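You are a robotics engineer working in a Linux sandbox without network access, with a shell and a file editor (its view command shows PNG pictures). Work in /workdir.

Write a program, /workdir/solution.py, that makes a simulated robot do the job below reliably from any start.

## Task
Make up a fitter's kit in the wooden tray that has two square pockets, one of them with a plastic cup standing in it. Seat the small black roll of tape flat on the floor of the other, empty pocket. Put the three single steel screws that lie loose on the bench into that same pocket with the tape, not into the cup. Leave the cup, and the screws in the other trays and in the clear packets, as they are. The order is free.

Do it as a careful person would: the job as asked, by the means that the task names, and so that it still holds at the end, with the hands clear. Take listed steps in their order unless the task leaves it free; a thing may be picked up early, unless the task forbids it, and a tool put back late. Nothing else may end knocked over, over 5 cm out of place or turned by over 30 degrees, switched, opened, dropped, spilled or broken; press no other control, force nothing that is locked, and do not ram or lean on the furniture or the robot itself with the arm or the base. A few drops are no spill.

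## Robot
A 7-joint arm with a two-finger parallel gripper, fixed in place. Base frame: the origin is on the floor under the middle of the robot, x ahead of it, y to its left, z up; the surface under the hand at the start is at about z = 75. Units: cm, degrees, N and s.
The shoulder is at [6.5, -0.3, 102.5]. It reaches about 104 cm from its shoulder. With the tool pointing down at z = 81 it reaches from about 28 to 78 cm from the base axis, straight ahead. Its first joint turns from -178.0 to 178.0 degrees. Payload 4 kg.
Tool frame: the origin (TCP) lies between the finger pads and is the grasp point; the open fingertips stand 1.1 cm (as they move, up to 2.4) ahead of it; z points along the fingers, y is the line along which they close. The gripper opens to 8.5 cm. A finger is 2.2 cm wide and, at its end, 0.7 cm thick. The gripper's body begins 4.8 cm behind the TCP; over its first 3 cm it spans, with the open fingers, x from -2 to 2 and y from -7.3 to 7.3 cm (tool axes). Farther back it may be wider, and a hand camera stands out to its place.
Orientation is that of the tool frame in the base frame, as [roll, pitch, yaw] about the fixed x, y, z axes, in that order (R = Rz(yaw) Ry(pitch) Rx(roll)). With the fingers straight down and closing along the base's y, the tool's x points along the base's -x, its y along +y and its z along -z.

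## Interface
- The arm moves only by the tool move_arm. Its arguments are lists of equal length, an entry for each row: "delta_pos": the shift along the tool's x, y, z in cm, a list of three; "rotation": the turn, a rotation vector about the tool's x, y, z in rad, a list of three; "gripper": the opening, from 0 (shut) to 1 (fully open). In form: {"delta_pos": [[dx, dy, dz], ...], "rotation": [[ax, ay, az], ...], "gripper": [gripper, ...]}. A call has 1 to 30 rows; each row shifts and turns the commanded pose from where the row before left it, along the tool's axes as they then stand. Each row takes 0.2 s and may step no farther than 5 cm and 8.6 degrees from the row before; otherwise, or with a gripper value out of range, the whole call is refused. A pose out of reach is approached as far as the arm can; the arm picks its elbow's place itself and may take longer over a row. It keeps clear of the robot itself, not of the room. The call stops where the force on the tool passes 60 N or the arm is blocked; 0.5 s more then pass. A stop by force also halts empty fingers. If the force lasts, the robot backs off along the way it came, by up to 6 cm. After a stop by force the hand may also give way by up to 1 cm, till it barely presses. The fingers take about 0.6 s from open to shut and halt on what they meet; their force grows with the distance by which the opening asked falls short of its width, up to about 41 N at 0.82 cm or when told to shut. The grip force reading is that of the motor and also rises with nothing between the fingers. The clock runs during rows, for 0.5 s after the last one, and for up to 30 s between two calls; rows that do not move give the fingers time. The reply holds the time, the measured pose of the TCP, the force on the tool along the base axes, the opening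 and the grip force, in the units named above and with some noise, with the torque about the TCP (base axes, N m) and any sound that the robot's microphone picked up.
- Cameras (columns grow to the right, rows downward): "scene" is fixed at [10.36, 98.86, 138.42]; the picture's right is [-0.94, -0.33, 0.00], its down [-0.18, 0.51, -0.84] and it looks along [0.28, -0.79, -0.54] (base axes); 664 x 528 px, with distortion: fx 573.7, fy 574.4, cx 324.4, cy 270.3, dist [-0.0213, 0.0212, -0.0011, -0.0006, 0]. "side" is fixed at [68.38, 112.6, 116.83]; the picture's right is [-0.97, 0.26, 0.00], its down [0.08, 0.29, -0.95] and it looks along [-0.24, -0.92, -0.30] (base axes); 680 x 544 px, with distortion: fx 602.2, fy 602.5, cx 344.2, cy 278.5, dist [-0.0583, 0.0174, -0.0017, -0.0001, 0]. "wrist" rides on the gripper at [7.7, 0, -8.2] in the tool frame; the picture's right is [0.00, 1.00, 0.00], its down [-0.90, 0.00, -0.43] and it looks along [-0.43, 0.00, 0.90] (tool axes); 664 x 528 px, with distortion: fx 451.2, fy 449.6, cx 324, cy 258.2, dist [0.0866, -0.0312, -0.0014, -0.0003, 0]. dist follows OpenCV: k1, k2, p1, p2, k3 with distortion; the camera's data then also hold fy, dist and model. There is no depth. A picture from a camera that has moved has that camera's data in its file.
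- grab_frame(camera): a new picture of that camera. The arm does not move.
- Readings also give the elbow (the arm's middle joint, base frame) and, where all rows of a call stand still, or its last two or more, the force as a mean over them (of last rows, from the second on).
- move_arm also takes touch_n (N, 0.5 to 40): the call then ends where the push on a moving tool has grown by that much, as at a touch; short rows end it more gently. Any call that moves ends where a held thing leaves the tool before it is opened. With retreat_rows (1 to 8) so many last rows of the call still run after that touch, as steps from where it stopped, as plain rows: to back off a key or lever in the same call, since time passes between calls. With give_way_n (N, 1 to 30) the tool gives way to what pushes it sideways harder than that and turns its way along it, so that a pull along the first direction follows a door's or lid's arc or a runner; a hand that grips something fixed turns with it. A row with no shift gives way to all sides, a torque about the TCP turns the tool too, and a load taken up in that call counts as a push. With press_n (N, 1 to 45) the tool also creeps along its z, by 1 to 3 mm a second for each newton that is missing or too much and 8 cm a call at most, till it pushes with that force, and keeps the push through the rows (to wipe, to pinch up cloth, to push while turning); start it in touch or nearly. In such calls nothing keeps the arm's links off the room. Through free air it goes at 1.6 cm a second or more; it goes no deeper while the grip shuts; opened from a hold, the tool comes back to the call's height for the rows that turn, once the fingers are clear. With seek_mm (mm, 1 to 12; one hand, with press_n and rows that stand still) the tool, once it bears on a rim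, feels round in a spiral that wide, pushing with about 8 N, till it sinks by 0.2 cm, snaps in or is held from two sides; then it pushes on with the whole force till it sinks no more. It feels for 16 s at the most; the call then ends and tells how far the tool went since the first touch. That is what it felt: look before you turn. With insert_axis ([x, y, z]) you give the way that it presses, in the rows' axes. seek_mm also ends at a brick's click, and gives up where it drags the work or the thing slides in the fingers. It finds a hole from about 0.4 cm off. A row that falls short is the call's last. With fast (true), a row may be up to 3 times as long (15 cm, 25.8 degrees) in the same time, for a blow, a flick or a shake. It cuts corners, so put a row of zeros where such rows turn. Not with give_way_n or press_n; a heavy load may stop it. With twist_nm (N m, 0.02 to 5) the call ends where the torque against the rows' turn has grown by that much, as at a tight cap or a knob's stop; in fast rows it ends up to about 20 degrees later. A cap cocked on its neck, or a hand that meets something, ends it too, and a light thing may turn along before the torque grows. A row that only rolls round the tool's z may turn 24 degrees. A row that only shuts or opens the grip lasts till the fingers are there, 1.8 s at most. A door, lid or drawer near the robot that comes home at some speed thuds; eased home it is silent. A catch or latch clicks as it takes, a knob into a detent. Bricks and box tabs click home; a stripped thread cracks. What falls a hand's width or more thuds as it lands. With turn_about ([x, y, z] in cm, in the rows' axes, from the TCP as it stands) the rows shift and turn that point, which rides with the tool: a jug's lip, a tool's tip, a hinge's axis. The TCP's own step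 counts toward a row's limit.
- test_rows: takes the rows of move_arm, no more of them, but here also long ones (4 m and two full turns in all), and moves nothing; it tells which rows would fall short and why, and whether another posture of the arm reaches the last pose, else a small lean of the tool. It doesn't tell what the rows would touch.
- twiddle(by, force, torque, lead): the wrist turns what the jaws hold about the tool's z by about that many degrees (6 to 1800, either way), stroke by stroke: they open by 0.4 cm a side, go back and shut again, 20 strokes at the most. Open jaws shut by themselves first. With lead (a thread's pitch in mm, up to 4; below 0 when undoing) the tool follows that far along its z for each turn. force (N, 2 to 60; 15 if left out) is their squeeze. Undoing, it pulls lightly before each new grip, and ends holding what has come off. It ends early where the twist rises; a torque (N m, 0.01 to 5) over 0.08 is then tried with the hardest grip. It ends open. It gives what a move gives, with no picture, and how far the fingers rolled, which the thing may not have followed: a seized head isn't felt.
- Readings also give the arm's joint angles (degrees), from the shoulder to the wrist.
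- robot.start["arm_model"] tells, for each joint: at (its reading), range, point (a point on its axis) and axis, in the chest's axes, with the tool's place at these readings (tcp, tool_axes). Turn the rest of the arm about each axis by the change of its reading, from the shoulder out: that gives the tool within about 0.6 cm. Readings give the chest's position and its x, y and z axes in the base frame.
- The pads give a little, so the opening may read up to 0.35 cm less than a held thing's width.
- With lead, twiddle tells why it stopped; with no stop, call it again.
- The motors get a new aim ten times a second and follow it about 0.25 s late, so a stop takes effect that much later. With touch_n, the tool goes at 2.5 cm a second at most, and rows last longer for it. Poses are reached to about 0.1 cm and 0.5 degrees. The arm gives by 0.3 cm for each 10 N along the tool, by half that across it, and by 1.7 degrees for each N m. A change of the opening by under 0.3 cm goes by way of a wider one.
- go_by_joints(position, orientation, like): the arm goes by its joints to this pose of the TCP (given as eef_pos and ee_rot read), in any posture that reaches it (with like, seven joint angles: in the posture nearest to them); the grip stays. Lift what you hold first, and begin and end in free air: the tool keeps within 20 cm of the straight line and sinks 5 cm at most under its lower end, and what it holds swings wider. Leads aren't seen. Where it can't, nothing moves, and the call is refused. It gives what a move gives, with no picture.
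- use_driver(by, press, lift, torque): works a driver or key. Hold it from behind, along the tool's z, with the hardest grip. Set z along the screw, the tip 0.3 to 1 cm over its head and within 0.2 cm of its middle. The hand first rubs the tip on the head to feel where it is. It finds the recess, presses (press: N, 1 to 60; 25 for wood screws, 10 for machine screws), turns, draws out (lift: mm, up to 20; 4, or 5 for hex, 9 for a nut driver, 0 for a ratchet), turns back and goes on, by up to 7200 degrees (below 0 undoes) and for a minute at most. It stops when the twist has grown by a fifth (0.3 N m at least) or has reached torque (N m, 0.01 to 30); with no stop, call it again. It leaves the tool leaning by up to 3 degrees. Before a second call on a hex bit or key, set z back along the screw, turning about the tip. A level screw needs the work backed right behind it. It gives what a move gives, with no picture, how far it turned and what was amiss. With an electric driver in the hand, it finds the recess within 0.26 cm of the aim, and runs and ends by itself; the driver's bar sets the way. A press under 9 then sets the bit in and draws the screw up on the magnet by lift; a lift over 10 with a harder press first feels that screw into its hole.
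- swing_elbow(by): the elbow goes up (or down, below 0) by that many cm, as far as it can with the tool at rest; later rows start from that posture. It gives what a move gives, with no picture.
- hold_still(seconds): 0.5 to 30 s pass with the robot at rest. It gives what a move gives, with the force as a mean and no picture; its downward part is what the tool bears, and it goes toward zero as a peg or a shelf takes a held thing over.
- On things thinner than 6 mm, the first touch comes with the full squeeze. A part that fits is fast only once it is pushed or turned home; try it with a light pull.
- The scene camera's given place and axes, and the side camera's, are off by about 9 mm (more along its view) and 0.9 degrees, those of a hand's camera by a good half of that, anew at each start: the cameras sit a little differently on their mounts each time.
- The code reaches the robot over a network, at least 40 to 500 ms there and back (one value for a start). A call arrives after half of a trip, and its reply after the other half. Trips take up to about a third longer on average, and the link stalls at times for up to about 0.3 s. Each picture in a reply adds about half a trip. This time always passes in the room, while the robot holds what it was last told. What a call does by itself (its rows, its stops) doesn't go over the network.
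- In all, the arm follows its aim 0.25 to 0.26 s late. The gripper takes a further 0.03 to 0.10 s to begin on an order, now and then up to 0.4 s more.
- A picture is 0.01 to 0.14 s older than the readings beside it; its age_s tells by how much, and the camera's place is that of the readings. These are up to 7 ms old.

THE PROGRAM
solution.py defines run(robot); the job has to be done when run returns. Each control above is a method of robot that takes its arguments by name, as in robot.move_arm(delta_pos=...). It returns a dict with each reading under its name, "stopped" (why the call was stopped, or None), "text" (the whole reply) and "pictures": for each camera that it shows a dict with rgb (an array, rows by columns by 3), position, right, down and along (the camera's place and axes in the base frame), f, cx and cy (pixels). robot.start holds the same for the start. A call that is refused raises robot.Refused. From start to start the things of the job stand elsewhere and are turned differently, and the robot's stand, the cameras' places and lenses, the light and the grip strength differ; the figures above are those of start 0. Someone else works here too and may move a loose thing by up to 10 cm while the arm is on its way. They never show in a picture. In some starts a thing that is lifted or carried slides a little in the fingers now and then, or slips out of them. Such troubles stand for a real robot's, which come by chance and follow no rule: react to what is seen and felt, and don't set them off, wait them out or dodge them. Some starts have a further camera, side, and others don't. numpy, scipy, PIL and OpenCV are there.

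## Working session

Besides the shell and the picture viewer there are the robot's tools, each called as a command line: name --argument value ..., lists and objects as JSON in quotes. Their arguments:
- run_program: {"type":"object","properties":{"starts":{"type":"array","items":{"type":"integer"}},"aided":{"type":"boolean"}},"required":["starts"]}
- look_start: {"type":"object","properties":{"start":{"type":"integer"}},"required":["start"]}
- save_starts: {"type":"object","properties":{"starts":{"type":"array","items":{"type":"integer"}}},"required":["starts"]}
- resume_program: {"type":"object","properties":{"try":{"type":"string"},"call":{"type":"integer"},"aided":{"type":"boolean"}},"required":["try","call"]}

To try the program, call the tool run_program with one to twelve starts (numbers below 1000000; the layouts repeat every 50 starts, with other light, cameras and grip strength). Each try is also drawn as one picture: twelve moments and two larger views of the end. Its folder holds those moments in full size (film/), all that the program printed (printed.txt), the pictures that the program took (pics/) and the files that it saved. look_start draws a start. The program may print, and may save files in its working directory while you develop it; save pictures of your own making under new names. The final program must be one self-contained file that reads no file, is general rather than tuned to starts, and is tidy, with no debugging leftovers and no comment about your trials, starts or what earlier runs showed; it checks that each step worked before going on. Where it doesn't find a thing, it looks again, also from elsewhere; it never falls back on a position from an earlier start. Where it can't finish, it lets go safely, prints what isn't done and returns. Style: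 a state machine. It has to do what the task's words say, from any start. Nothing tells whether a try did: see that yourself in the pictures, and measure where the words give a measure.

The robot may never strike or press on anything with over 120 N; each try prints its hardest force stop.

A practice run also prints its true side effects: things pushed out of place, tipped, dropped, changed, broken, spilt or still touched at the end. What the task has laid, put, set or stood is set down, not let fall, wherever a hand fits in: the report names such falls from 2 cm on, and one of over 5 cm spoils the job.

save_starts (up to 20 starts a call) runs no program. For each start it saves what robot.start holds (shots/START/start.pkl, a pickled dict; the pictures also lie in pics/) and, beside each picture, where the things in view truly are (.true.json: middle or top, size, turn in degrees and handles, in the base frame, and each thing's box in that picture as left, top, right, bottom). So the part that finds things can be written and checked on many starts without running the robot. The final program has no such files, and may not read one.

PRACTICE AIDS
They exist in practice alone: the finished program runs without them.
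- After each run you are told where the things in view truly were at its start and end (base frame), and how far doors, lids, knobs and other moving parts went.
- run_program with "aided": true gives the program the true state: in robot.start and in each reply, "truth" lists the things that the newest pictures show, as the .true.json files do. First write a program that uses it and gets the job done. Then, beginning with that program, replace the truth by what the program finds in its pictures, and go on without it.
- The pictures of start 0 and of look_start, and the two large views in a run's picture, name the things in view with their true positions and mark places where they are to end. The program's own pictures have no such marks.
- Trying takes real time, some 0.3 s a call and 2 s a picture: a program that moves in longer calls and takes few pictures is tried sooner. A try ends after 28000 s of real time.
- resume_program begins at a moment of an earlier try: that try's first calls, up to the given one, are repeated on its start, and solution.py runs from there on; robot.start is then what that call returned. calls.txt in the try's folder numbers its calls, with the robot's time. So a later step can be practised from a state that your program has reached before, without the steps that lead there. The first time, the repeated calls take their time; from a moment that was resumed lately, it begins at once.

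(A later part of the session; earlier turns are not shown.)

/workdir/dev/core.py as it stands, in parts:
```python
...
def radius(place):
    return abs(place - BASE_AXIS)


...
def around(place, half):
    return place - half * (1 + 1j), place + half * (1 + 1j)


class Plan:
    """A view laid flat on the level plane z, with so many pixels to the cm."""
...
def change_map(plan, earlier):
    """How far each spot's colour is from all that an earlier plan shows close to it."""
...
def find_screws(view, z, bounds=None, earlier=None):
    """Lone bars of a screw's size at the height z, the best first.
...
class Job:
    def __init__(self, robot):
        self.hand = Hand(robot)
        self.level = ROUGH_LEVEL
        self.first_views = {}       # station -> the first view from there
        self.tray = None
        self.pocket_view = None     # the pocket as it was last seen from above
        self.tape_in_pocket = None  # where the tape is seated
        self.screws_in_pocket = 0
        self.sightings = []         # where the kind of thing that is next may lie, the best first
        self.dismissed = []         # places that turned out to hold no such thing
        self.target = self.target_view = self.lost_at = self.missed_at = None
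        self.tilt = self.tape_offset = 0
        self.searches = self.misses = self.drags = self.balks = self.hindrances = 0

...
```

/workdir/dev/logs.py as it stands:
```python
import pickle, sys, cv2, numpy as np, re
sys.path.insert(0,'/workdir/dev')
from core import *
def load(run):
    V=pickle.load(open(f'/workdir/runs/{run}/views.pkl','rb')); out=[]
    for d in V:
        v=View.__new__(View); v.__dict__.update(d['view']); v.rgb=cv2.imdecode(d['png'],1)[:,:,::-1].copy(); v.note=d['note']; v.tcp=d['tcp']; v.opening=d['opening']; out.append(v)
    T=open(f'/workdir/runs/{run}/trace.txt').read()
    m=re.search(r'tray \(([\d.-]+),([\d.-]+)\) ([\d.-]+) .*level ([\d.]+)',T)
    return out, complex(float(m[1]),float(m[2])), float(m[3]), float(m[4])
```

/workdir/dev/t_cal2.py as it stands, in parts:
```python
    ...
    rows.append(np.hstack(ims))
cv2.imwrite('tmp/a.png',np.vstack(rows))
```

run_program --starts '[69,104,106,110,113,114]'

```text
start 69: the program ran to its end; ended at 644 s after 325 calls; force stops 0; side effects: screw was dropped, not set down; screw was let fall 6 cm into its place; picture: runs/018_start69/film.png
truly, at the start (base frame, cm): black insulating tape middle [31.9, 54.9, 75.9], turned 180.0 degrees; divided wooden tray near part top [81.5, 12.7, 75.7], turned 11.0 degrees; screw middle [36.4, 31.4, 75.2], turned -49.0 degrees; screw middle [45.8, 56.6, 75.2], turned 164.0 degrees; screw middle [43.8, 44.8, 75.2], turned 52.0 degrees; spare phone middle [31.4, 23.2, 75.5], turned -82.0 degrees
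truly, at the end (base frame, cm): black insulating tape middle [80.3, 12.3, 76.6], turned 160.0 degrees; divided wooden tray near part top [81.5, 12.6, 75.7], turned 12.0 degrees; screw middle [69.3, 12.7, 75.4], turned -76.0 degrees; screw middle [84.5, 13.1, 75.9], turned 97.0 degrees; clear wrapper middle [53.4, 67.5, 75.4], its own corners [[56.3, 61.8, 75.2], [58.0, 71.7, 75.2], [51.0, 73.3, 75.5], [48.5, 63.7, 75.2]], 98% lying open; packed screw middle [61.2, 52.4, 75.5], turned -76.0 degrees; wrapped screw packet middle [61.6, 52.4, 75.7], its own corners [[63.4, 50.9, 75.7], [62.5, 54.6, 75.6], [59.7, 53.9, 75.7], [60.7, 50.2, 75.7]], 100% lying open; packed screw middle [62.0, 52.3, 75.5], turned 112.0 degrees; piano switch rocker middle [62.9, 47.3, 77.1], turned to 0.0 degrees (shut 0.0, open 10.0); clear switch sleeve middle [62.4, 49.2, 76.1], its own corners [[66.0, 44.1, 76.2], [62.8, 55.6, 75.9], [58.9, 54.6, 75.9], [61.9, 43.0, 76.2]], 83% lying open; wrapped piano switch middle [62.9, 47.3, 76.1], turned 105.0 degrees; packed screw middle [64.5, 60.7, 75.5], turned -105.0 degrees; wrapped screw packet middle [64.9, 60.5, 75.7], its own corners [[64.3, 62.8, 75.6], [62.8, 59.2, 75.6], [65.5, 58.1, 75.7], [66.8, 61.7, 75.7]], 100% lying open; packed screw middle [65.3, 60.6, 75.5], turned 61.0 degrees; clear switch sleeve middle [66.0, 63.6, 76.1], its own corners [[66.0, 69.8, 76.2], [62.0, 58.5, 75.9], [65.8, 57.1, 75.9], [70.0, 68.4, 76.2]], 84% lying open; piano switch rocker middle [66.7, 65.4, 77.1], turned to 0.0 degrees (shut 0.0, open 10.0)
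truly, parts that move: piano switch rocker turns from 0 (shut) to 10 (open) degrees: 0 at the start, 0 to 0 on the way, 0 at the end; earbud case lid turns from 0 (shut) to 100 (open) degrees: -0 at the start, -0 to -0 on the way, -0 at the end; piano switch rocker turns from 0 (shut) to 10 (open) degrees: 0 at the start, 0 to 0 on the way, 0 at the end; piano switch rocker turns from 0 (shut) to 10 (open) degrees: 0 at the start, 0 to 0 on the way, 0 at the end; piano switch rocker turns from 0 (shut) to 10 (open) degrees: 0 at the start, 0 to 0 on the way, 0 at the end; piano switch rocker turns from 0 (shut) to 10 (open) degrees: 0 at the start, 0 to 0 on the way, 0 at the end; piano switch rocker turns from 0 (shut) to 10 (open) degrees: -0 at the start, -0 to -0 on the way, -0 at the end; piano switch rocker turns from 0 (shut) to 10 (open) degrees: 0 at the start, 0 to 0 on the way, 0 at the end
Not done: only 2 of 3 screws are in the pocket.
V | i T i i T c a s k | i p c FAULT@(69.57,10.77) DROP SEARCH | i p c FAULT@(69.69,10.25) DROP SEARCH | i p c a s k | i p c a s k | i p i d i p c DROP SEARCH | i p i SEARCH | i d i SEARCH | i p i SEARCH .

start 104: the program ran to its end; ended at 329 s after 179 calls; force stops 0; side effects: none; picture: runs/018_start104/film.png
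truly, at the start (base frame, cm): black insulating tape middle [30.2, 47.3, 75.9], turned -148.0 degrees; screw middle [44.6, 47.0, 75.2], turned -26.0 degrees; screw middle [37.0, 31.0, 75.2], turned -102.0 degrees; screw middle [28.4, 33.2, 75.2], turned -98.0 degrees; spare phone middle [31.4, 23.2, 75.5], turned -82.0 degrees; blanking plate middle [45.4, 27.4, 76.8], turned 180.0 degrees; earbud case lid middle [39.9, 13.2, 77.4], turned to -0.0 degrees (shut 0.0, open 100.0); earbud case middle [39.9, 13.3, 76.0], turned -42.0 degrees; blanking plate middle [51.8, 28.5, 78.2], turned -97.0 degrees; blanking plate middle [50.3, 27.7, 76.6], turned 37.0 degrees; green bottle cap middle [49.1, 21.2, 76.2], turned -90.0 degrees
truly, at the end (base frame, cm): black insulating tape middle [79.7, 12.7, 76.6], turned 154.0 degrees; divided wooden tray near part top [81.3, 12.9, 75.7], turned 10.0 degrees; screw middle [83.6, 13.3, 75.9], turned -87.0 degrees; screw middle [84.1, 13.6, 75.9], turned -79.0 degrees; screw middle [85.0, 14.1, 75.9], turned -72.0 degrees; divided wooden tray middle [85.6, 13.7, 77.9], turned 10.0 degrees; plastic cup middle [90.3, 14.5, 79.5], turned -91.0 degrees; screw tray middle [79.8, 27.7, 77.9], turned -29.0 degrees; oil bottle cap middle [62.4, 15.5, 76.6], turned 111.0 degrees; clear wrapper middle [66.0, 24.4, 75.6], its own corners [[62.2, 24.5, 75.6], [66.6, 20.7, 76.4], [69.8, 24.1, 75.3], [65.3, 28.0, 76.2]], 100% lying open; blanking plate middle [98.3, 17.4, 76.5], turned 32.0 degrees; pink string middle [62.2, 19.1, 75.4]; small oil bottle middle [60.3, 14.6, 76.5], turned 111.0 degrees; blanking plate middle [100.5, 10.8, 76.1], turned 149.0 degrees; blanking plate middle [100.4, 15.3, 75.5], turned 8.0 degrees; piano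 switch rocker middle [72.5, 34.2, 76.6], turned to -0.0 degrees (shut 0.0, open 10.0)
truly, parts that move: earbud case lid turns from 0 (shut) to 100 (open) degrees: -0 at the start, -0 to -0 on the way, -0 at the end; piano switch rocker turns from 0 (shut) to 10 (open) degrees: 0 at the start, 0 to 0 on the way, -0 at the end; piano switch rocker turns from 0 (shut) to 10 (open) degrees: 0 at the start, 0 to 0 on the way, 0 at the end; piano switch rocker turns from 0 (shut) to 10 (open) degrees: 0 at the start, 0 to 0 on the way, 0 at the end
V | i T c DROP i i T c a s k | i p c FAULT@(40.52,50.71) DROP SEARCH | i p c FAULT@(39.52,54.97) DROP SEARCH | i p c a s k | i p c a s k | i p c a s k | .

start 106: the program ran to its end; ended at 333 s after 165 calls; force stops 0; side effects: none; picture: runs/018_start106/film.png
truly, at the start (base frame, cm): black insulating tape middle [28.7, 55.8, 75.9], turned 37.0 degrees; screw middle [39.4, 53.9, 75.2], turned -136.0 degrees; screw middle [35.0, 36.2, 75.2], turned -173.0 degrees; screw middle [38.5, 38.4, 75.2], turned -87.0 degrees; blanking plate middle [51.8, 33.5, 78.2], turned -97.0 degrees; blanking plate middle [45.4, 32.4, 76.8], turned 180.0 degrees; green bottle cap middle [49.1, 26.2, 76.2], turned -90.0 degrees; blanking plate middle [50.6, 30.0, 76.5], turned -180.0 degrees; blanking plate middle [50.3, 32.7, 76.6], turned 37.0 degrees; fennel sachet middle [50.5, 26.1, 75.4], its own corners [[46.4, 29.6, 75.4], [46.4, 22.6, 75.4], [54.5, 22.6, 75.4], [54.5, 29.6, 75.4]], 100% lying open; blanking plate middle [57.6, 31.1, 77.4], turned 152.0 degrees; earbud case lid middle [39.9, 18.2, 77.4], turned to -0.0 degrees (shut 0.0, open 100.0); blanking plate middle [54.2, 33.9, 76.4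], turned -97.0 degrees; socket insert middle [57.1, 32.2, 76.0], turned 7.0 degrees; earbud case middle [39.9, 18.3, 76.0], turned -42.0 degrees; black phone middle [49.9, 15.1, 75.9], turned -71.0 degrees
truly, at the end (base frame, cm): black insulating tape middle [80.3, 17.7, 76.6], turned -24.0 degrees; divided wooden tray near part top [81.4, 17.9, 75.7], turned 10.0 degrees; screw middle [83.3, 18.3, 75.9], turned 108.0 degrees; screw middle [83.8, 18.4, 75.9], turned 99.0 degrees; screw middle [84.3, 18.7, 75.9], turned -79.0 degrees; divided wooden tray middle [85.6, 18.7, 77.9], turned 10.0 degrees; plastic cup middle [90.3, 19.6, 79.5], turned -91.0 degrees; screw tray middle [79.8, 32.7, 77.9], turned -29.0 degrees; oil bottle cap middle [62.4, 20.5, 76.6], turned 111.0 degrees; clear wrapper middle [66.0, 29.4, 75.6], its own corners [[62.2, 29.5, 75.6], [66.6, 25.7, 76.4], [69.8, 29.1, 75.3], [65.3, 33.0, 76.2]], 100% lying open; blanking plate middle [98.3, 22.4, 76.5], turned 32.0 degrees; pink string middle [62.2, 24.1, 75.4]; small oil bottle middle [60.3, 19.6, 76.5], turned 111.0 degrees; blanking plate middle [100.5, 15.8, 76.1], turned 149.0 degrees; blanking plate middle [100.4, 20.3, 75.5], turned 8.0 degrees; piano switch middle [71.5, 39.3, 76.4], turned -94.0 degrees
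truly, parts that move: earbud case lid turns from 0 (shut) to 100 (open) degrees: -0 at the start, -0 to -0 on the way, -0 at the end; piano switch rocker turns from 0 (shut) to 10 (open) degrees: 0 at the start, 0 to 0 on the way, 0 at the end
V | i T c a s k | i p c FAULT@(54.41,43.84) DROP SEARCH | i p c a FAULT@(70.57,15.93) DROP SEARCH | i p c a s k | i p c a s k | i p c a s k | .

start 110: the program ran to its end; ended at 391 s after 203 calls; force stops 0; side effects: none; picture: runs/018_start110/film.png
truly, at the start (base frame, cm): black insulating tape middle [35.2, 31.6, 75.9], turned -38.0 degrees; divided wooden tray near part top [86.5, 7.7, 75.7], turned 11.0 degrees; screw middle [44.9, 48.3, 75.2], turned 97.0 degrees; screw middle [28.7, 40.1, 75.2], turned -164.0 degrees; screw middle [34.9, 50.9, 75.2], turned -103.0 degrees; spare phone middle [36.4, 18.2, 75.5], turned -82.0 degrees
truly, at the end (base frame, cm): black insulating tape middle [86.2, 7.9, 76.6], turned -71.0 degrees; divided wooden tray near part top [87.6, 8.2, 75.7], turned 9.0 degrees; screw middle [89.1, 8.5, 75.9], turned 101.0 degrees; screw middle [89.7, 8.6, 75.9], turned 99.0 degrees; screw middle [90.6, 8.8, 75.9], turned -82.0 degrees; divided wooden tray middle [91.9, 8.9, 77.9], turned 9.0 degrees; plastic cup middle [96.6, 9.7, 79.5], turned -92.0 degrees; screw tray middle [84.8, 22.7, 77.9], turned -29.0 degrees; oil bottle cap middle [67.4, 10.5, 76.6], turned 111.0 degrees; blanking plate middle [103.8, 12.6, 76.5], turned 33.0 degrees; clear wrapper middle [71.0, 19.4, 75.6], its own corners [[67.2, 19.5, 75.6], [71.6, 15.7, 76.4], [74.8, 19.1, 75.3], [70.3, 23.0, 76.2]], 100% lying open; blanking plate middle [105.5, 5.8, 76.1], turned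 149.0 degrees; pink string middle [67.2, 14.1, 75.4]; small oil bottle middle [65.3, 9.6, 76.5], turned 111.0 degrees; blanking plate middle [105.4, 10.3, 75.5], turned 8.0 degrees; blanking plate middle [107.4, 8.2, 76.5], turned -32.0 degrees
truly, parts that move: earbud case lid turns from 0 (shut) to 100 (open) degrees: -0 at the start, -0 to -0 on the way, -0 at the end; piano switch rocker turns from 0 (shut) to 10 (open) degrees: -0 at the start, -0 to -0 on the way, 0 at the end
V | i T c a s k | i p c FAULT@(47.23,50.96) DROP SEARCH | i p c a s FAULT@(79.02,6.31) DROP SEARCH | i d i d i p c a s a s k | i p c a s a a s k | i p c a s k | .

start 113: the program ran to its end; ended at 317 s after 162 calls; force stops 0; side effects: none; picture: runs/018_start113/film.png
truly, at the start (base frame, cm): black insulating tape middle [34.3, 49.2, 75.9], turned 71.0 degrees; screw middle [26.3, 36.5, 75.2], turned -171.0 degrees; screw middle [30.4, 37.2, 75.2], turned 131.0 degrees; screw middle [27.7, 46.9, 75.2], turned 30.0 degrees; blanking plate middle [45.4, 22.4, 76.8], turned 180.0 degrees; spare phone middle [31.4, 18.2, 75.5], turned -82.0 degrees; blanking plate middle [51.8, 23.5, 78.2], turned -97.0 degrees; blanking plate middle [50.3, 22.7, 76.6], turned 37.0 degrees; blanking plate middle [50.6, 20.0, 76.5], turned -180.0 degrees; green bottle cap middle [49.1, 16.2, 76.2], turned -90.0 degrees; blanking plate middle [54.2, 23.9, 76.4], turned -97.0 degrees; earbud case lid middle [39.9, 8.2, 77.4], turned to -0.0 degrees (shut 0.0, open 100.0); fennel sachet middle [50.5, 16.1, 75.4], its own corners [[46.4, 19.6, 75.4], [46.4, 12.6, 75.4], [54.5, 12.6, 75.4], [54.5, 19.6, 75.4]], 100% lying open; earbud case middle [39.9, 8.3, 76.0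], turned -42.0 degrees; blanking plate middle [57.6, 21.1, 77.4], turned 152.0 degrees; socket insert middle [57.1, 22.2, 76.0], turned 7.0 degrees
truly, at the end (base frame, cm): black insulating tape middle [80.1, 7.7, 76.6], turned 21.0 degrees; divided wooden tray near part top [81.4, 7.9, 75.7], turned 11.0 degrees; screw middle [83.7, 8.4, 75.9], turned 101.0 degrees; screw middle [83.2, 8.1, 75.9], turned 111.0 degrees; screw middle [84.2, 8.5, 75.9], turned -75.0 degrees; divided wooden tray middle [85.7, 8.7, 77.9], turned 11.0 degrees; plastic cup middle [90.4, 9.5, 79.5], turned -91.0 degrees; screw tray middle [79.8, 22.7, 77.9], turned -29.0 degrees; oil bottle cap middle [62.4, 10.5, 76.6], turned 111.0 degrees; clear wrapper middle [66.0, 19.4, 75.6], its own corners [[62.2, 19.5, 75.6], [66.6, 15.7, 76.4], [69.8, 19.1, 75.3], [65.3, 23.0, 76.2]], 100% lying open; blanking plate middle [98.3, 12.4, 76.5], turned 32.0 degrees; small oil bottle middle [60.3, 9.6, 76.5], turned 111.0 degrees; pink string middle [62.2, 14.1, 75.4]; blanking plate middle [100.5, 5.8, 76.1], turned 149.0 degrees; blanking plate middle [100.4, 10.3, 75.5], turned 8.0 degrees; piano switch rocker middle [72.5, 29.2, 76.6], turned to -0.0 degrees (shut 0.0, open 10.0)
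truly, parts that move: earbud case lid turns from 0 (shut) to 100 (open) degrees: -0 at the start, -0 to -0 on the way, -0 at the end; piano switch rocker turns from 0 (shut) to 10 (open) degrees: 0 at the start, 0 to 0 on the way, 0 at the end; piano switch rocker turns from 0 (shut) to 10 (open) degrees: 0 at the start, 0 to 0 on the way, 0 at the end; piano switch rocker turns from 0 (shut) to 10 (open) degrees: -0 at the start, -0 to -0 on the way, -0 at the end; piano switch rocker turns from 0 (shut) to 10 (open) degrees: -0 at the start, -0 to -0 on the way, -0 at the end
V | i T c a s k | i p c FAULT@(30.72,53.99) DROP SEARCH | i p c FAULT@(29.78,54.64) DROP SEARCH | i p c a s k | i p c a s k | i p c a s k | .

start 114: the program ran to its end; ended at 404 s after 170 calls; force stops 0; side effects: none; picture: runs/018_start114/film.png
truly, at the start (base frame, cm): black insulating tape middle [50.1, 39.9, 76.0], turned 6.0 degrees; divided wooden tray near part top [86.5, 7.7, 75.7], turned 11.0 degrees; screw middle [42.9, 54.1, 75.2], turned 30.0 degrees; screw middle [50.0, 48.5, 75.2], turned 117.0 degrees; screw middle [30.1, 47.2, 75.2], turned -34.0 degrees; spare phone middle [36.4, 18.2, 75.5], turned -82.0 degrees; blanking plate middle [50.4, 22.4, 76.8], turned 180.0 degrees; blanking plate middle [56.8, 23.5, 78.2], turned -97.0 degrees; blanking plate middle [55.3, 22.7, 76.6], turned 37.0 degrees; blanking plate middle [55.6, 20.0, 76.5], turned -180.0 degrees; earbud case lid middle [44.9, 8.2, 77.4], turned to -0.0 degrees (shut 0.0, open 100.0); green bottle cap middle [54.1, 16.2, 76.2], turned -90.0 degrees; blanking plate middle [59.2, 23.9, 76.4], turned -97.0 degrees; earbud case middle [44.9, 8.3, 76.0], turned -42.0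 degrees; fennel sachet middle [55.5, 16.1, 75.4], its own corners [[51.4, 19.6, 75.4], [51.4, 12.6, 75.4], [59.5, 12.6, 75.4], [59.5, 19.6, 75.4]], 100% lying open; blanking plate middle [62.6, 21.1, 77.4], turned 152.0 degrees
truly, at the end (base frame, cm): black insulating tape middle [85.1, 7.3, 76.6], turned -24.0 degrees; divided wooden tray near part top [86.3, 7.7, 75.7], turned 11.0 degrees; screw middle [89.1, 8.3, 75.9], turned -75.0 degrees; screw middle [88.1, 8.0, 75.9], turned 102.0 degrees; screw middle [88.7, 8.1, 75.9], turned -83.0 degrees; divided wooden tray middle [90.5, 8.5, 77.9], turned 11.0 degrees; plastic cup middle [95.2, 9.4, 79.5], turned -90.0 degrees; screw tray middle [84.8, 22.7, 77.9], turned -29.0 degrees; oil bottle cap middle [67.4, 10.5, 76.6], turned 111.0 degrees; clear wrapper middle [71.0, 19.4, 75.6], its own corners [[67.2, 19.5, 75.6], [71.6, 15.7, 76.4], [74.8, 19.1, 75.3], [70.3, 23.0, 76.2]], 100% lying open; small oil bottle middle [65.3, 9.6, 76.5], turned 111.0 degrees; blanking plate middle [103.3, 12.4, 76.5], turned 32.0 degrees; pink string middle [67.2, 14.1, 75.4]; blanking plate middle [105.5, 5.8, 76.1], turned 149.0 degrees; blanking plate middle [105.4, 10.3, 75.5], turned 8.0 degrees; piano switch rocker middle [77.5, 29.2, 76.6], turned to -0.0 degrees (shut 0.0, open 10.0)
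truly, parts that move: earbud case lid turns from 0 (shut) to 100 (open) degrees: -0 at the start, -0 to -0 on the way, -0 at the end; piano switch rocker turns from 0 (shut) to 10 (open) degrees: -0 at the start, -0 to -0 on the way, -0 at the end; piano switch rocker turns from 0 (shut) to 10 (open) degrees: 0 at the start, 0 to 0 on the way, 0 at the end; piano switch rocker turns from 0 (shut) to 10 (open) degrees: -0 at the start, -0 to -0 on the way, -0 at the end; piano switch rocker turns from 0 (shut) to 10 (open) degrees: 0 at the start, 0 to 0 on the way, 0 at the end
V | i T c a s k | i p c FAULT@(43.47,54.98) DROP SEARCH | i p c FAULT@(74.10,9.08) DROP SEARCH | i p c a s k | i p c a s k | i p c a s k | .
```

```bash
cd /workdir; tr() { sed -E 's/ j \[[^]]*\]//; s/stopped in row/STOP/; s/: the force on the tool.*//; s/\{.touch_n.: 2.5\}/touch/; s/ misses/ m/; s/ drags/ d/; s/ balks/ b/; s/ searches/ s/' $1 | cut -c1-150; }; tr runs/018_start69/trace.txt | awk '/ in 2/{p=1} p' | awk '/^SEARCH/{q=1} /sightings/{q=0} !q||/^SEARCH/' | grep -v view | sed -n 4,200p | grep -v "^CHOOSE" | head -110
```

```text
   t298 tip [44.67 54.69 86.89] err 0.21 F [0.9, -1.0, -0.9] open 8.48/0N  
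  target (45.82,56.47) 165 s0.34 
PINCH_SCREW m 0 d 0 b 0 s 0 in 2
   t301 tip [45.88 56.2  78.64] err 0.28 F [-0.6, 1.0, 0.6] open 2.97/0N  
   t303 tip [45.76 56.64 76.03] err 0.18 F [0.0, 0.4, 0.4] open 2.97/0N touch 
   t305 tip [45.79 56.58 75.16] err 0.70 F [-0.2, -0.2, 0.5] open 2.97/0N touch STOP 7
   t307 tip [45.81 56.59 75.14] err 0.05 F [-0.2, -0.1, 1.2] open 1.67/0N  
   t308 tip [45.79 56.6  75.15] err 0.05 F [-0.2, 1.0, 1.4] open 2.87/0N  
   t310 tip [45.79 56.35 78.56] err 0.13 F [0.1, 0.1, 0.0] open 2.87/0N  
INSPECT m 1 d 0 b 0 s 0 in 2
   t311 tip [45.91 56.34 85.55] err 0.12 F [0.2, -0.4, -0.9] open 2.87/0N  
   t312 tip [44.65 54.89 87.13] err 0.09 F [0.4, 0.1, 0.7] open 8.52/0N  
  target (45.83,56.46) 166 s0.36 
DRAG_SCREW m 1 d 0 b 0 s 0 in 2
   t316 tip [47.63 58.92 78.14] err 0.19 F [-0.4, 0.5, -0.3] open 0.00/17N  
   t318 tip [47.29 58.76 76.  ] err 0.23 F [-0.3, -0.7, 0.4] open 0.00/17N touch 
   t320 tip [47.47 58.83 75.18] err 0.67 F [-0.1, 0.5, 0.7] open 0.00/17N touch STOP 7
   t322 tip [45.31 55.81 75.03] err 0.15 F [-0.4, -2.4, -0.7] open 0.00/17N {'press_n': 2} 
   t323 tip [45.68 56.22 77.02] err 0.12 F [-0.2, 0.3, -0.3] open 0.00/17N  
INSPECT m 1 d 1 b 0 s 0 in 2
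   t324 tip [45.66 56.24 85.49] err 0.09 F [-0.7, 0.0, -0.1] open 0.00/17N  
   t325 tip [43.32 52.87 87.17] err 0.15 F [-0.2, 0.3, -0.1] open 8.54/0N  
  target (44.54,54.56) 151 s0.38 
PINCH_SCREW m 1 d 1 b 0 s 0 in 2
   t329 tip [44.55 54.55 78.53] err 0.04 F [0.0, 0.0, 1.4] open 2.89/0N  
   t330 tip [44.49 54.52 76.1 ] err 0.08 F [-0.3, 0.4, -0.1] open 2.89/0N touch 
   t333 tip [44.58 54.48 74.96] err 0.50 F [-1.0, -0.3, 0.6] open 2.89/0N touch STOP 9
   t334 tip [44.59 54.5  74.96] err 0.15 F [-0.5, 0.0, 1.6] open 2.89/0N  
   t336 tip [44.59 54.55 74.99] err 0.10 F [-0.5, -1.2, 4.4] open 1.81/4N  
   t337 tip [44.6  54.5  78.29] err 0.23 F [-0.2, -0.1, 0.2] open 1.81/4N  
CARRY m 1 d 1 b 0 s 0 in 2
   t338 tip [44.46 54.56 82.97] err 0.18 F [0.2, -1.6, 0.4] open 1.81/4N  
   t339 tip [43.2  52.74 82.78] err 0.11 F [-0.6, 1.0, 0.4] open 1.81/4N  
   t343 tip [69.19 12.11 82.93] err 2.05 F [0.0, -1.7, 0.3] open 1.60/0N  STOP 15: the held thing left the tool; t
AFTER_DROP m 1 d 1 b 0 s 0 in 2
SEARCH m 1 d 1 b 0 s 0 in 2
  sightings (45.53,56.41) 0.28* cpu 24.0
  target (45.53,56.41) 166 s0.28 *
INSPECT m 0 d 0 b 0 s 1 in 2
   t391 tip [44.47 54.86 87.2 ] err 0.18 F [0.4, -0.1, -0.1] open 8.47/0N  
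  target (45.53,56.41) 166 s0.28 *
PINCH_SCREW m 0 d 0 b 0 s 1 in 2
   t394 tip [45.5  56.38 78.71] err 0.15 F [0.9, 0.1, 1.7] open 2.94/0N  
   t397 tip [45.67 56.32 75.9 ] err 0.23 F [0.8, -0.1, 0.9] open 2.94/0N touch 
   t398 tip [45.49 56.44 75.17] err 0.71 F [-0.4, -0.6, -0.3] open 2.94/0N touch STOP 6
   t400 tip [45.5  56.44 75.11] err 0.01 F [-0.4, 0.4, 0.8] open 1.65/0N  
   t401 tip [45.5  56.44 75.18] err 0.02 F [-0.1, 0.1, 0.6] open 2.95/0N  
   t403 tip [45.52 56.38 78.52] err 0.05 F [-0.3, -0.3, -0.7] open 2.95/0N  
INSPECT m 1 d 0 b 0 s 1 in 2
   t404 tip [45.54 56.39 85.61] err 0.05 F [-0.3, -0.1, 0.0] open 2.95/0N  
   t405 tip [44.32 54.79 87.05] err 0.07 F [0.9, 0.0, 0.2] open 8.50/0N  
  target (45.53,56.41) 166 s0.28 *
SEARCH m 1 d 0 b 0 s 1 in 2
  sightings (45.50,56.40) 0.25* (69.13,12.40) 0.41* (19.14,22.70) 0.25* (62.83,15.74) 0.23 (43.80,44.92) 0.21* cpu 37.2
  target (45.50,56.40) 165 s0.25 *
INSPECT m 0 d 0 b 0 s 2 in 2
   t509 tip [44.43 54.56 87.27] err 0.30 F [0.9, 0.0, -0.1] open 8.50/0N  
  target (45.50,56.40) 165 s0.25 *
DRAG_SCREW m 0 d 0 b 0 s 2 in 2
   t513 tip [47.24 58.92 78.05] err 0.17 F [0.1, 0.2, 0.9] open 0.01/18N  
   t514 tip [46.96 58.67 75.99] err 0.26 F [-0.9, -0.7, 0.1] open 0.01/18N touch 
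   t516 tip [47.06 58.78 75.18] err 0.68 F [0.6, 0.3, 0.2] open 0.01/18N touch STOP 7
   t518 tip [44.91 55.8  75.  ] err 0.18 F [0.0, 0.6, 2.3] open 0.01/18N {'press_n': 2} 
   t520 tip [45.12 56.33 76.86] err 0.21 F [0.1, 0.0, -0.7] open 0.01/18N  
INSPECT m 0 d 1 b 0 s 2 in 2
   t521 tip [45.21 56.29 85.62] err 0.11 F [-0.3, -0.3, -1.5] open 0.01/18N  
   t523 tip [42.86 52.81 87.09] err 0.10 F [-0.3, 0.3, -0.3] open 8.54/0N  
  target (44.06,54.36) 165 s0.25 
SEARCH m 0 d 1 b 0 s 2 in 2
  sightings (45.48,56.40) 0.24* (15.75,50.97) 0.34* (69.11,12.53) 0.33* (16.74,63.84) 0.30* (7.93,33.15) 0.29* (21.16,63.89) 0.29* (-14.05,53.04) 0.23
  target (45.48,56.40) 166 s0.24 *
INSPECT m 0 d 0 b 0 s 3 in 2
   t625 tip [44.19 54.82 87.05] err 0.16 F [-0.3, 0.3, 0.8] open 8.54/0N  
  target (45.48,56.40) 166 s0.24 *
PINCH_SCREW m 0 d 0 b 0 s 3 in 2
   t629 tip [45.46 56.44 78.54] err 0.04 F [-0.7, -0.4, -1.0] open 2.89/0N  
   t631 tip [45.54 56.39 76.02] err 0.09 F [-0.5, -0.8, -0.1] open 2.89/0N touch 
   t633 tip [45.46 56.42 75.19] err 0.72 F [-0.2, -0.8, 0.2] open 2.89/0N touch STOP 7
   t634 tip [45.47 56.42 75.1 ] err 0.02 F [-0.1, -0.9, -0.3] open 1.54/0N  
   t636 tip [45.47 56.42 75.18] err 0.01 F [0.7, -0.6, 0.4] open 2.87/0N  
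   t637 tip [45.45 56.37 78.57] err 0.04 F [-0.4, 0.4, -0.1] open 2.87/0N  
INSPECT m 1 d 0 b 0 s 3 in 2
   t638 tip [45.51 56.48 85.49] err 0.14 F [-0.5, 0.4, 1.4] open 2.87/0N  
   t640 tip [44.23 54.74 87.16] err 0.12 F [-0.7, 0.0, 0.8] open 8.55/0N  
  target (45.48,56.40) 166 s0.24 *
SEARCH m 1 d 0 b 0 s 3 in 2
  sightings (15.75,50.97) 0.34* (69.11,12.53) 0.33* (16.74,63.84) 0.30* (7.93,33.15) 0.29* (21.16,63.89) 0.29* (-14.05,53.04) 0.23* (-7.69,53.03) 0.23
FINISH m 1 d 0 b 0 s 3 in 2
   t644 tip [44.28 54.58 97.17] err 0.13 F [-0.3, 0.2, 0.0] open 8.55/0N  
```

```bash
cd /workdir; cat > tmp/a.py <<'E'
import sys,glob; sys.path.insert(0,'/workdir/dev')
from logs import *
V,p,h,level=load('018_start69')
print([ (i,v.note[:2]) for i,v in enumerate(V)])
S=[i for i,v in enumerate(V) if v.note=='search']
first=V[:7]; P=69.3+12.7j
ims=[]
for i in S[8:19]:
    v=V[i]; e=min(first,key=lambda f:np.linalg.norm(f.tcp-v.tcp))
    b=around(P,5); a=Plan(v,level+.1,14,b); c=Plan(e,level+.1,14,b)
    if a.seen.mean()<0.3: continue
    f=find_screws(v,level+.1,b,e)
    print(i,[(np.round(s.place,1),round(s.score,2)) for s in f[:2]])
    ch=np.dstack([np.clip(change_map(a,c)*600,0,255).astype(np.uint8)]*3)
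    ims.append(cv2.resize(np.vstack([a.rgb,c.rgb,ch]),None,fx=1.5,fy=1.5))
cv2.imwrite('tmp/a.png',np.hstack(ims)[:,:,::-1])
# coverage
ims=[]
for v in first:
    a=Plan(v,level,2.2,(15-15j,100+85j)); im=(a.rgb*(0.25+0.75*a.seen[...,None])).astype(np.uint8); im[np.abs(radius(a.places)-64.5)<0.3]=(0,255,0); ims.append(im[::-1,::-1])
ims.append(ims[0]*0)
cv2.imwrite('tmp/b.png',np.vstack([np.hstack(ims[:4]),np.hstack(ims[4:])])[:,:,::-1])
E
python3 tmp/a.py | cut -c1-300; python3 -c "
import cv2,numpy as np
a,b=cv2.imread('/workdir/tmp/a.png'),cv2.imread('/workdir/tmp/b.png'); w=max(a.shape[1],b.shape[1])
cv2.imwrite('/workdir/tmp/a.png',np.vstack([np.pad(x,((0,0),(0,w-x.shape[1]),(0,0))) for x in (a,b)]))"
```

```text
[(0, 'su'), (1, 'su'), (2, 'su'), (3, 'su'), (4, 'su'), (5, 'su'), (6, 'su'), (7, 'in'), (8, 'in'), (9, 'in'), (10, 'ai'), (11, 'ch'), (12, 'in'), (13, 'se'), (14, 'se'), (15, 'se'), (16, 'se'), (17, 'in'), (18, 'se'), (19, 'se'), (20, 'se'), (21, 'se'), (22, 'in'), (23, 'ai'), (24, 'ch'), (25, 'in'
33 [(np.complex128(69.2+12.5j), np.float64(0.26)), (np.complex128(73.7+16.6j), np.float64(0.03))]
34 [(np.complex128(65+12.5j), np.float64(0.06)), (np.complex128(64.6+16.8j), np.float64(0.05))]
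39 [(np.complex128(69.1+12.5j), np.float64(0.4)), (np.complex128(66.9+17.3j), np.float64(0.03))]
40 [(np.complex128(69+12.5j), np.float64(0.07)), (np.complex128(64.9+13.8j), np.float64(0.05))]
41 [(np.complex128(74+13.4j), np.float64(0.03)), (np.complex128(72.1+15.2j), np.float64(0.02))]
42 []
43 [(np.complex128(69.1+12.4j), np.float64(0.43)), (np.complex128(65.5+8.5j), np.float64(0.03))]
```

View /workdir/tmp/a.png

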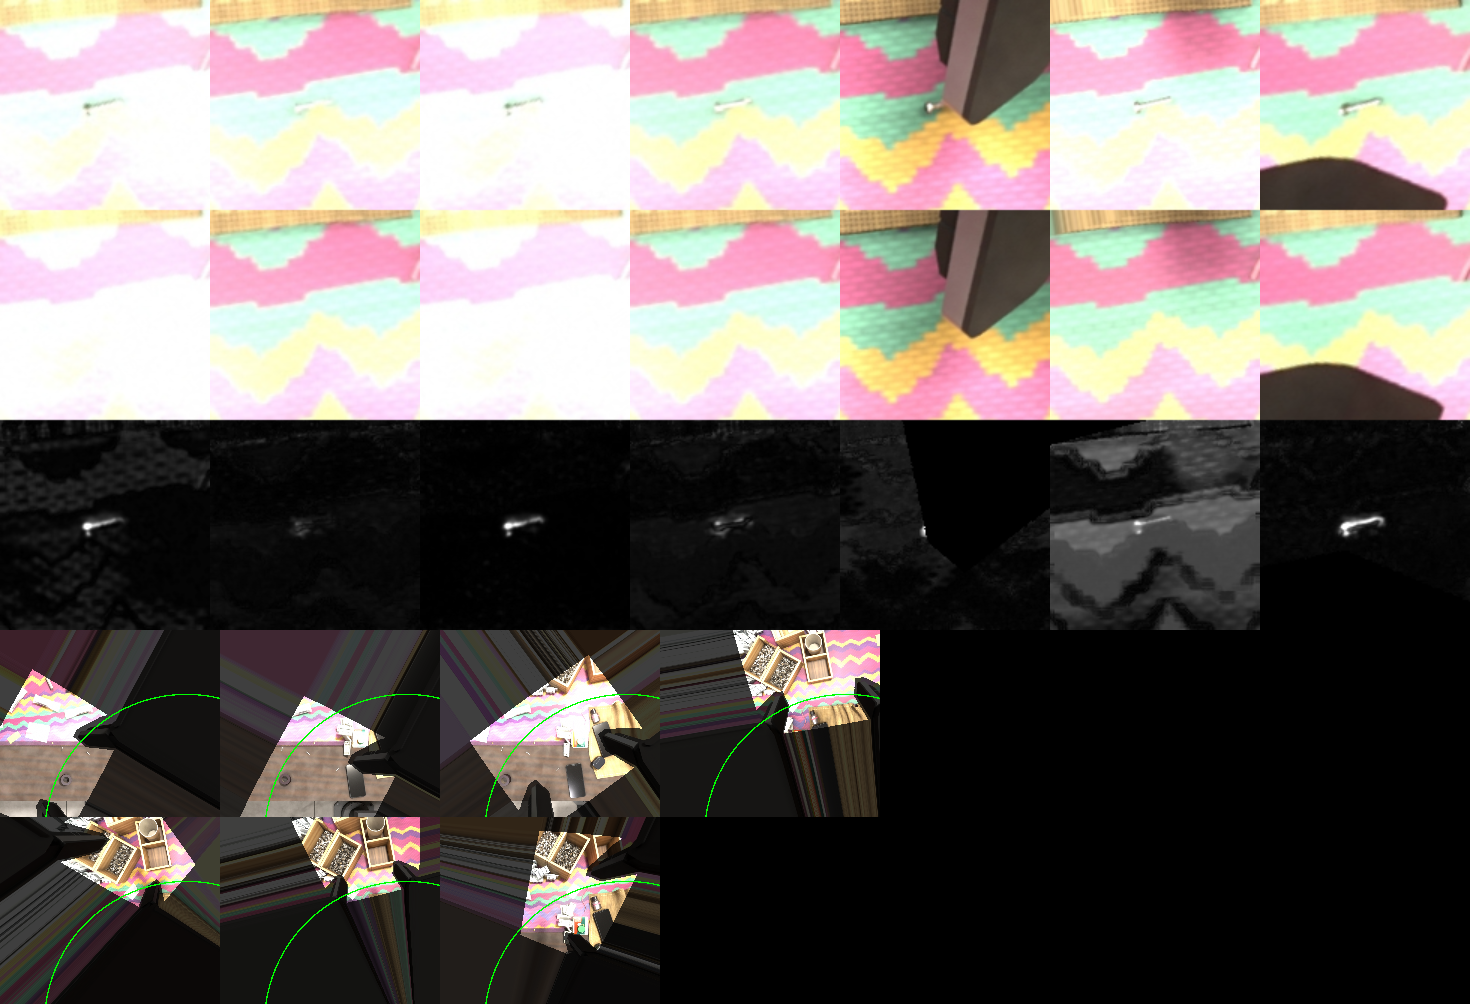

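```bash
cd /workdir; cat > dev/tr.sh <<'E'
#!/bin/bash
sed -E 's/ j \[[^]]*\]//; s/stopped in row/STOP/; s/: the force on the tool.*//; s/\{.touch_n.: 2.5\}/touch/; s/ misses/ m/; s/ drags/ d/; s/ balks/ b/; s/ searches/ s/; s/ mount.*//' /workdir/runs/$1/trace.txt | cut -c1-150 | grep -v "^   view"
E
chmod +x dev/tr.sh; dev/tr.sh 018_start110 | awk '/^AFTER_DROP/{n++} n>=2' | awk '/^SEARCH/{q=1} /sightings/{q=0} !q||/^SEARCH/' | awk '/^CARRY/{q=1} /^AIM/{q=0} !q' | head -88; dev/tr.sh 018_start104 | grep -B6 -m1 AFTER_DROP
```

```text
AFTER_DROP m 0 d 0 b 0 s 1 in 0
SEARCH m 0 d 0 b 0 s 0 in 0
  sightings (79.16,5.70) 0.34* (34.96,50.92) 0.54 (28.80,40.12) 0.43 (44.83,48.36) 0.32* cpu 18.1
CHOOSE m 0 d 0 b 0 s 1 in 0
  target (79.16,5.70) 94 s0.34 *
INSPECT m 0 d 0 b 0 s 1 in 0
   t217 tip [77.14  5.72 86.86] err 0.25 F [1.0, -0.5, 0.5] open 8.50/0N  
  target (79.15,5.68) 90 s0.17 *
DRAG_SCREW m 0 d 0 b 0 s 1 in 0
   t221 tip [80.79  7.97 78.27] err 0.28 F [-1.4, -0.2, 0.4] open 0.00/13N  
   t222 tip [80.88  7.92 77.95] err 1.71 F [0.2, -0.1, -0.7] open 0.00/13N touch STOP 3
   t224 tip [81.21  8.28 80.04] err 0.14 F [-1.6, 0.2, 0.3] open 0.00/13N  
INSPECT m 0 d 4 b 0 s 1 in 0
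   t225 tip [79.71  7.98 85.44] err 0.16 F [-0.1, 1.2, 1.1] open 0.00/13N  
   t227 tip [77.22  5.8  87.17] err 0.31 F [-0.1, -0.5, 0.3] open 8.53/0N  
  target (79.15,5.72) 90 s0.12 *
DRAG_SCREW m 0 d 4 b 0 s 1 in 0
   t231 tip [81.15  7.89 78.06] err 0.15 F [0.4, -0.7, 0.8] open 0.02/16N  
   t232 tip [80.94  7.96 76.25] err 0.10 F [0.7, -0.1, -0.6] open 0.02/17N touch 
   t234 tip [80.92  7.96 76.09] err 1.45 F [-0.7, -0.3, 0.7] open 0.02/16N touch STOP 4
   t236 tip [81.31  8.38 78.21] err 0.13 F [-2.5, -0.7, -0.6] open 0.02/17N  
INSPECT m 0 d 8 b 0 s 1 in 0
   t237 tip [79.73  8.21 85.52] err 0.09 F [0.2, -0.7, -1.2] open 0.02/16N  
   t239 tip [77.33  5.61 87.1 ] err 0.18 F [-0.2, 0.6, -0.3] open 8.51/0N  
  target (79.15,5.69) 90 s0.15 *
PINCH_SCREW m 0 d 8 b 0 s 1 in 0
   t243 tip [79.12  5.51 78.32] err 0.28 F [0.2, -1.0, -0.5] open 2.89/0N  
   t244 tip [79.19  5.78 76.09] err 0.11 F [0.2, 0.1, -0.3] open 2.89/0N touch 
   t246 tip [79.18  5.73 75.28] err 0.84 F [0.9, 1.1, 1.0] open 2.89/0N touch STOP 7
   t249 tip [79.1   5.73 75.24] err 0.08 F [1.0, 0.5, 1.8] open 1.80/4N  
   t251 tip [79.22  5.73 78.35] err 0.15 F [-0.7, 0.6, -0.4] open 1.80/4N  
AIM m 0 d 8 b 0 s 1 in 0
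   t256 tip [75.69  5.23 85.31] err 0.33 F [-0.1, 0.4, 1.0] open 1.80/3N  
  tray (86.45,7.70) 11.1 s0.53 c0.00 level 75.23 offset -0.50
SET_DOWN m 0 d 8 b 0 s 1 in 0
   t259 tip [89.27  8.25 82.92] err 0.09 F [-0.1, 0.4, -0.7] open 1.80/4N  
   t263 tip [89.29  8.35 77.9 ] err 1.58 F [-0.4, 0.6, 0.5] open 1.80/4N touch STOP 13
   t265 tip [89.37  8.41 82.74] err 0.19 F [0.3, -0.4, -0.2] open 1.80/5N  
AIM m 0 d 8 b 1 s 1 in 0
   t267 tip [75.63  5.29 85.43] err 0.29 F [0.3, -0.6, 0.1] open 1.80/4N  
  tray (86.43,7.69) 11.0 s0.53 c0.00 level 75.23 offset -0.50
SET_DOWN m 0 d 8 b 1 s 1 in 0
   t271 tip [89.31  8.25 83.2 ] err 0.36 F [-0.3, -0.2, -0.8] open 1.80/4N  
   t274 tip [89.32  8.35 77.88] err 1.58 F [0.6, 0.1, 0.4] open 1.80/4N touch STOP 13
   t276 tip [89.31  8.33 77.91] err 0.10 F [0.6, 0.0, 0.5] open 2.34/0N  
   t277 tip [89.33  8.36 82.73] err 0.19 F [0.5, -0.1, 0.1] open 2.34/0N  
CHECK_POCKET m 0 d 8 b 1 s 1 in 0
   t279 tip [88.85  8.27 85.68] err 0.15 F [0.3, 0.5, 0.4] open 2.34/0N  
   t280 tip [85.1   7.33 87.82] err 0.26 F [0.3, -1.1, 0.3] open 8.49/0N  
  sightings (34.96,50.92) 0.54 (28.80,40.12) 0.43 (44.83,48.36) 0.32* cpu 0.1
  tray (86.10,7.60) 10.4 s0.51 c0.62 level 75.23 offset -0.50
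CHOOSE m 0 d 8 b 1 s 0 in 1
  target (34.96,50.92) 77 s0.54 
INSPECT m 0 d 0 b 0 s 0 in 1
   t287 tip [33.89 49.19 86.97] err 0.11 F [-0.4, -0.6, -0.2] open 8.49/0N  
  target (34.97,50.94) 76 s0.53 
PINCH_SCREW m 0 d 0 b 0 s 0 in 1
   t293 tip [34.84 50.85 78.55] err 0.16 F [0.7, -0.2, 1.1] open 2.88/0N  
   t295 tip [34.9  51.11 76.07] err 0.19 F [0.8, 0.3, 0.4] open 2.88/0N touch 
   t297 tip [34.88 50.86 74.98] err 0.56 F [-0.7, -1.1, 0.0] open 2.88/0N touch STOP 8
   t298 tip [34.92 50.86 75.01] err 0.09 F [0.1, 0.7, 1.9] open 1.81/4N  
   t300 tip [35.07 50.87 78.46] err 0.12 F [0.2, 0.0, -0.2] open 1.81/3N  
AIM m 0 d 0 b 0 s 0 in 1
   t312 tip [75.26  5.62 85.5 ] err 0.04 F [-0.3, -0.3, 0.2] open 1.77/3N  
  tray (86.41,7.69) 11.0 s0.51 c0.00 level 75.23 offset -0.50
SET_DOWN m 0 d 0 b 0 s 0 in 1
   t316 tip [89.2   8.04 82.67] err 0.27 F [-0.3, -0.2, -0.5] open 1.77/3N  
   t319 tip [88.89  8.31 77.92] err 1.62 F [-0.9, 0.5, 1.1] open 1.77/3N touch STOP 12
   t320 tip [89.01  7.95 82.47] err 0.44 F [0.6, 0.6, -1.1] open 1.77/4N  
AIM m 0 d 0 b 1 s 0 in 1
   t323 tip [75.62  5.71 85.82] err 0.30 F [-0.4, 0.5, -0.8] open 1.77/4N  
   t326 tip [76.46  5.52 99.15] err 0.30 F [0.8, 0.0, -0.1] open 1.77/4N  
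  tray (87.78,7.97) 10.5 s0.77 c0.88 level 75.23 offset -0.50
AIM m 0 d 0 b 2 s 0 in 1
   t331 tip [76.99  6.17 85.86] err 0.37 F [0.0, 0.2, 0.5] open 1.77/3N  
  tray (87.75,7.93) 10.4 s0.76 c0.00 level 75.23 offset -0.50
SET_DOWN m 0 d 0 b 2 s 0 in 1
   t335 tip [90.46  8.48 82.35] err 0.48 F [-0.2, 0.2, -0.5] open 1.77/3N  
   t338 tip [90.53  8.56 76.61] err 0.32 F [0.1, 0.2, -0.1] open 1.77/3N touch 
   t340 tip [90.52  8.51 76.75] err 0.05 F [0.6, -1.4, -0.3] open 2.31/0N  
   t341 tip [90.43  8.54 82.82] err 0.14 F [0.6, 0.3, -1.0] open 2.35/0N  
CHECK_POCKET m 0 d 0 b 2 s 0 in 1
   t342 tip [90.14  8.38 85.58] err 0.24 F [-0.9, -0.9, 0.3] open 2.35/0N  
   t344 tip [86.27  7.73 88.  ] err 0.09 F [-0.5, -0.2, -0.4] open 8.52/0N  
  sightings (28.80,40.12) 0.43 (44.83,48.36) 0.32* cpu 0.1
  tray (87.79,8.02) 10.1 s0.76 c0.91 level 75.23 offset -0.50
CHOOSE m 0 d 0 b 2 s 0 in 2
  target (28.80,40.12) 16 s0.43 
   t52 tip [30.56 47.87 76.57] err 0.23 F [0.4, -0.6, -0.2] open 6.80/0N touch 
   t54 tip [30.62 47.9  76.16] err 0.05 F [0.1, 0.2, 0.1] open 4.75/30N  
   t56 tip [30.42 47.92 79.31] err 0.18 F [0.0, 0.0, -0.3] open 4.75/30N  
CARRY m 0 d 0 b 0 s 0 in 0
   t56 tip [30.36 47.78 82.73] err 0.15 F [-0.2, -0.8, 0.3] open 4.62/0N  
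   t58 tip [32.47 51.93 82.61] err 6.39 F [-0.3, -0.1, 0.9] open 3.80/0N  STOP 4: the held thing left the tool; th
AFTER_DROP m 0 d 0 b 0 s 0 in 0
```

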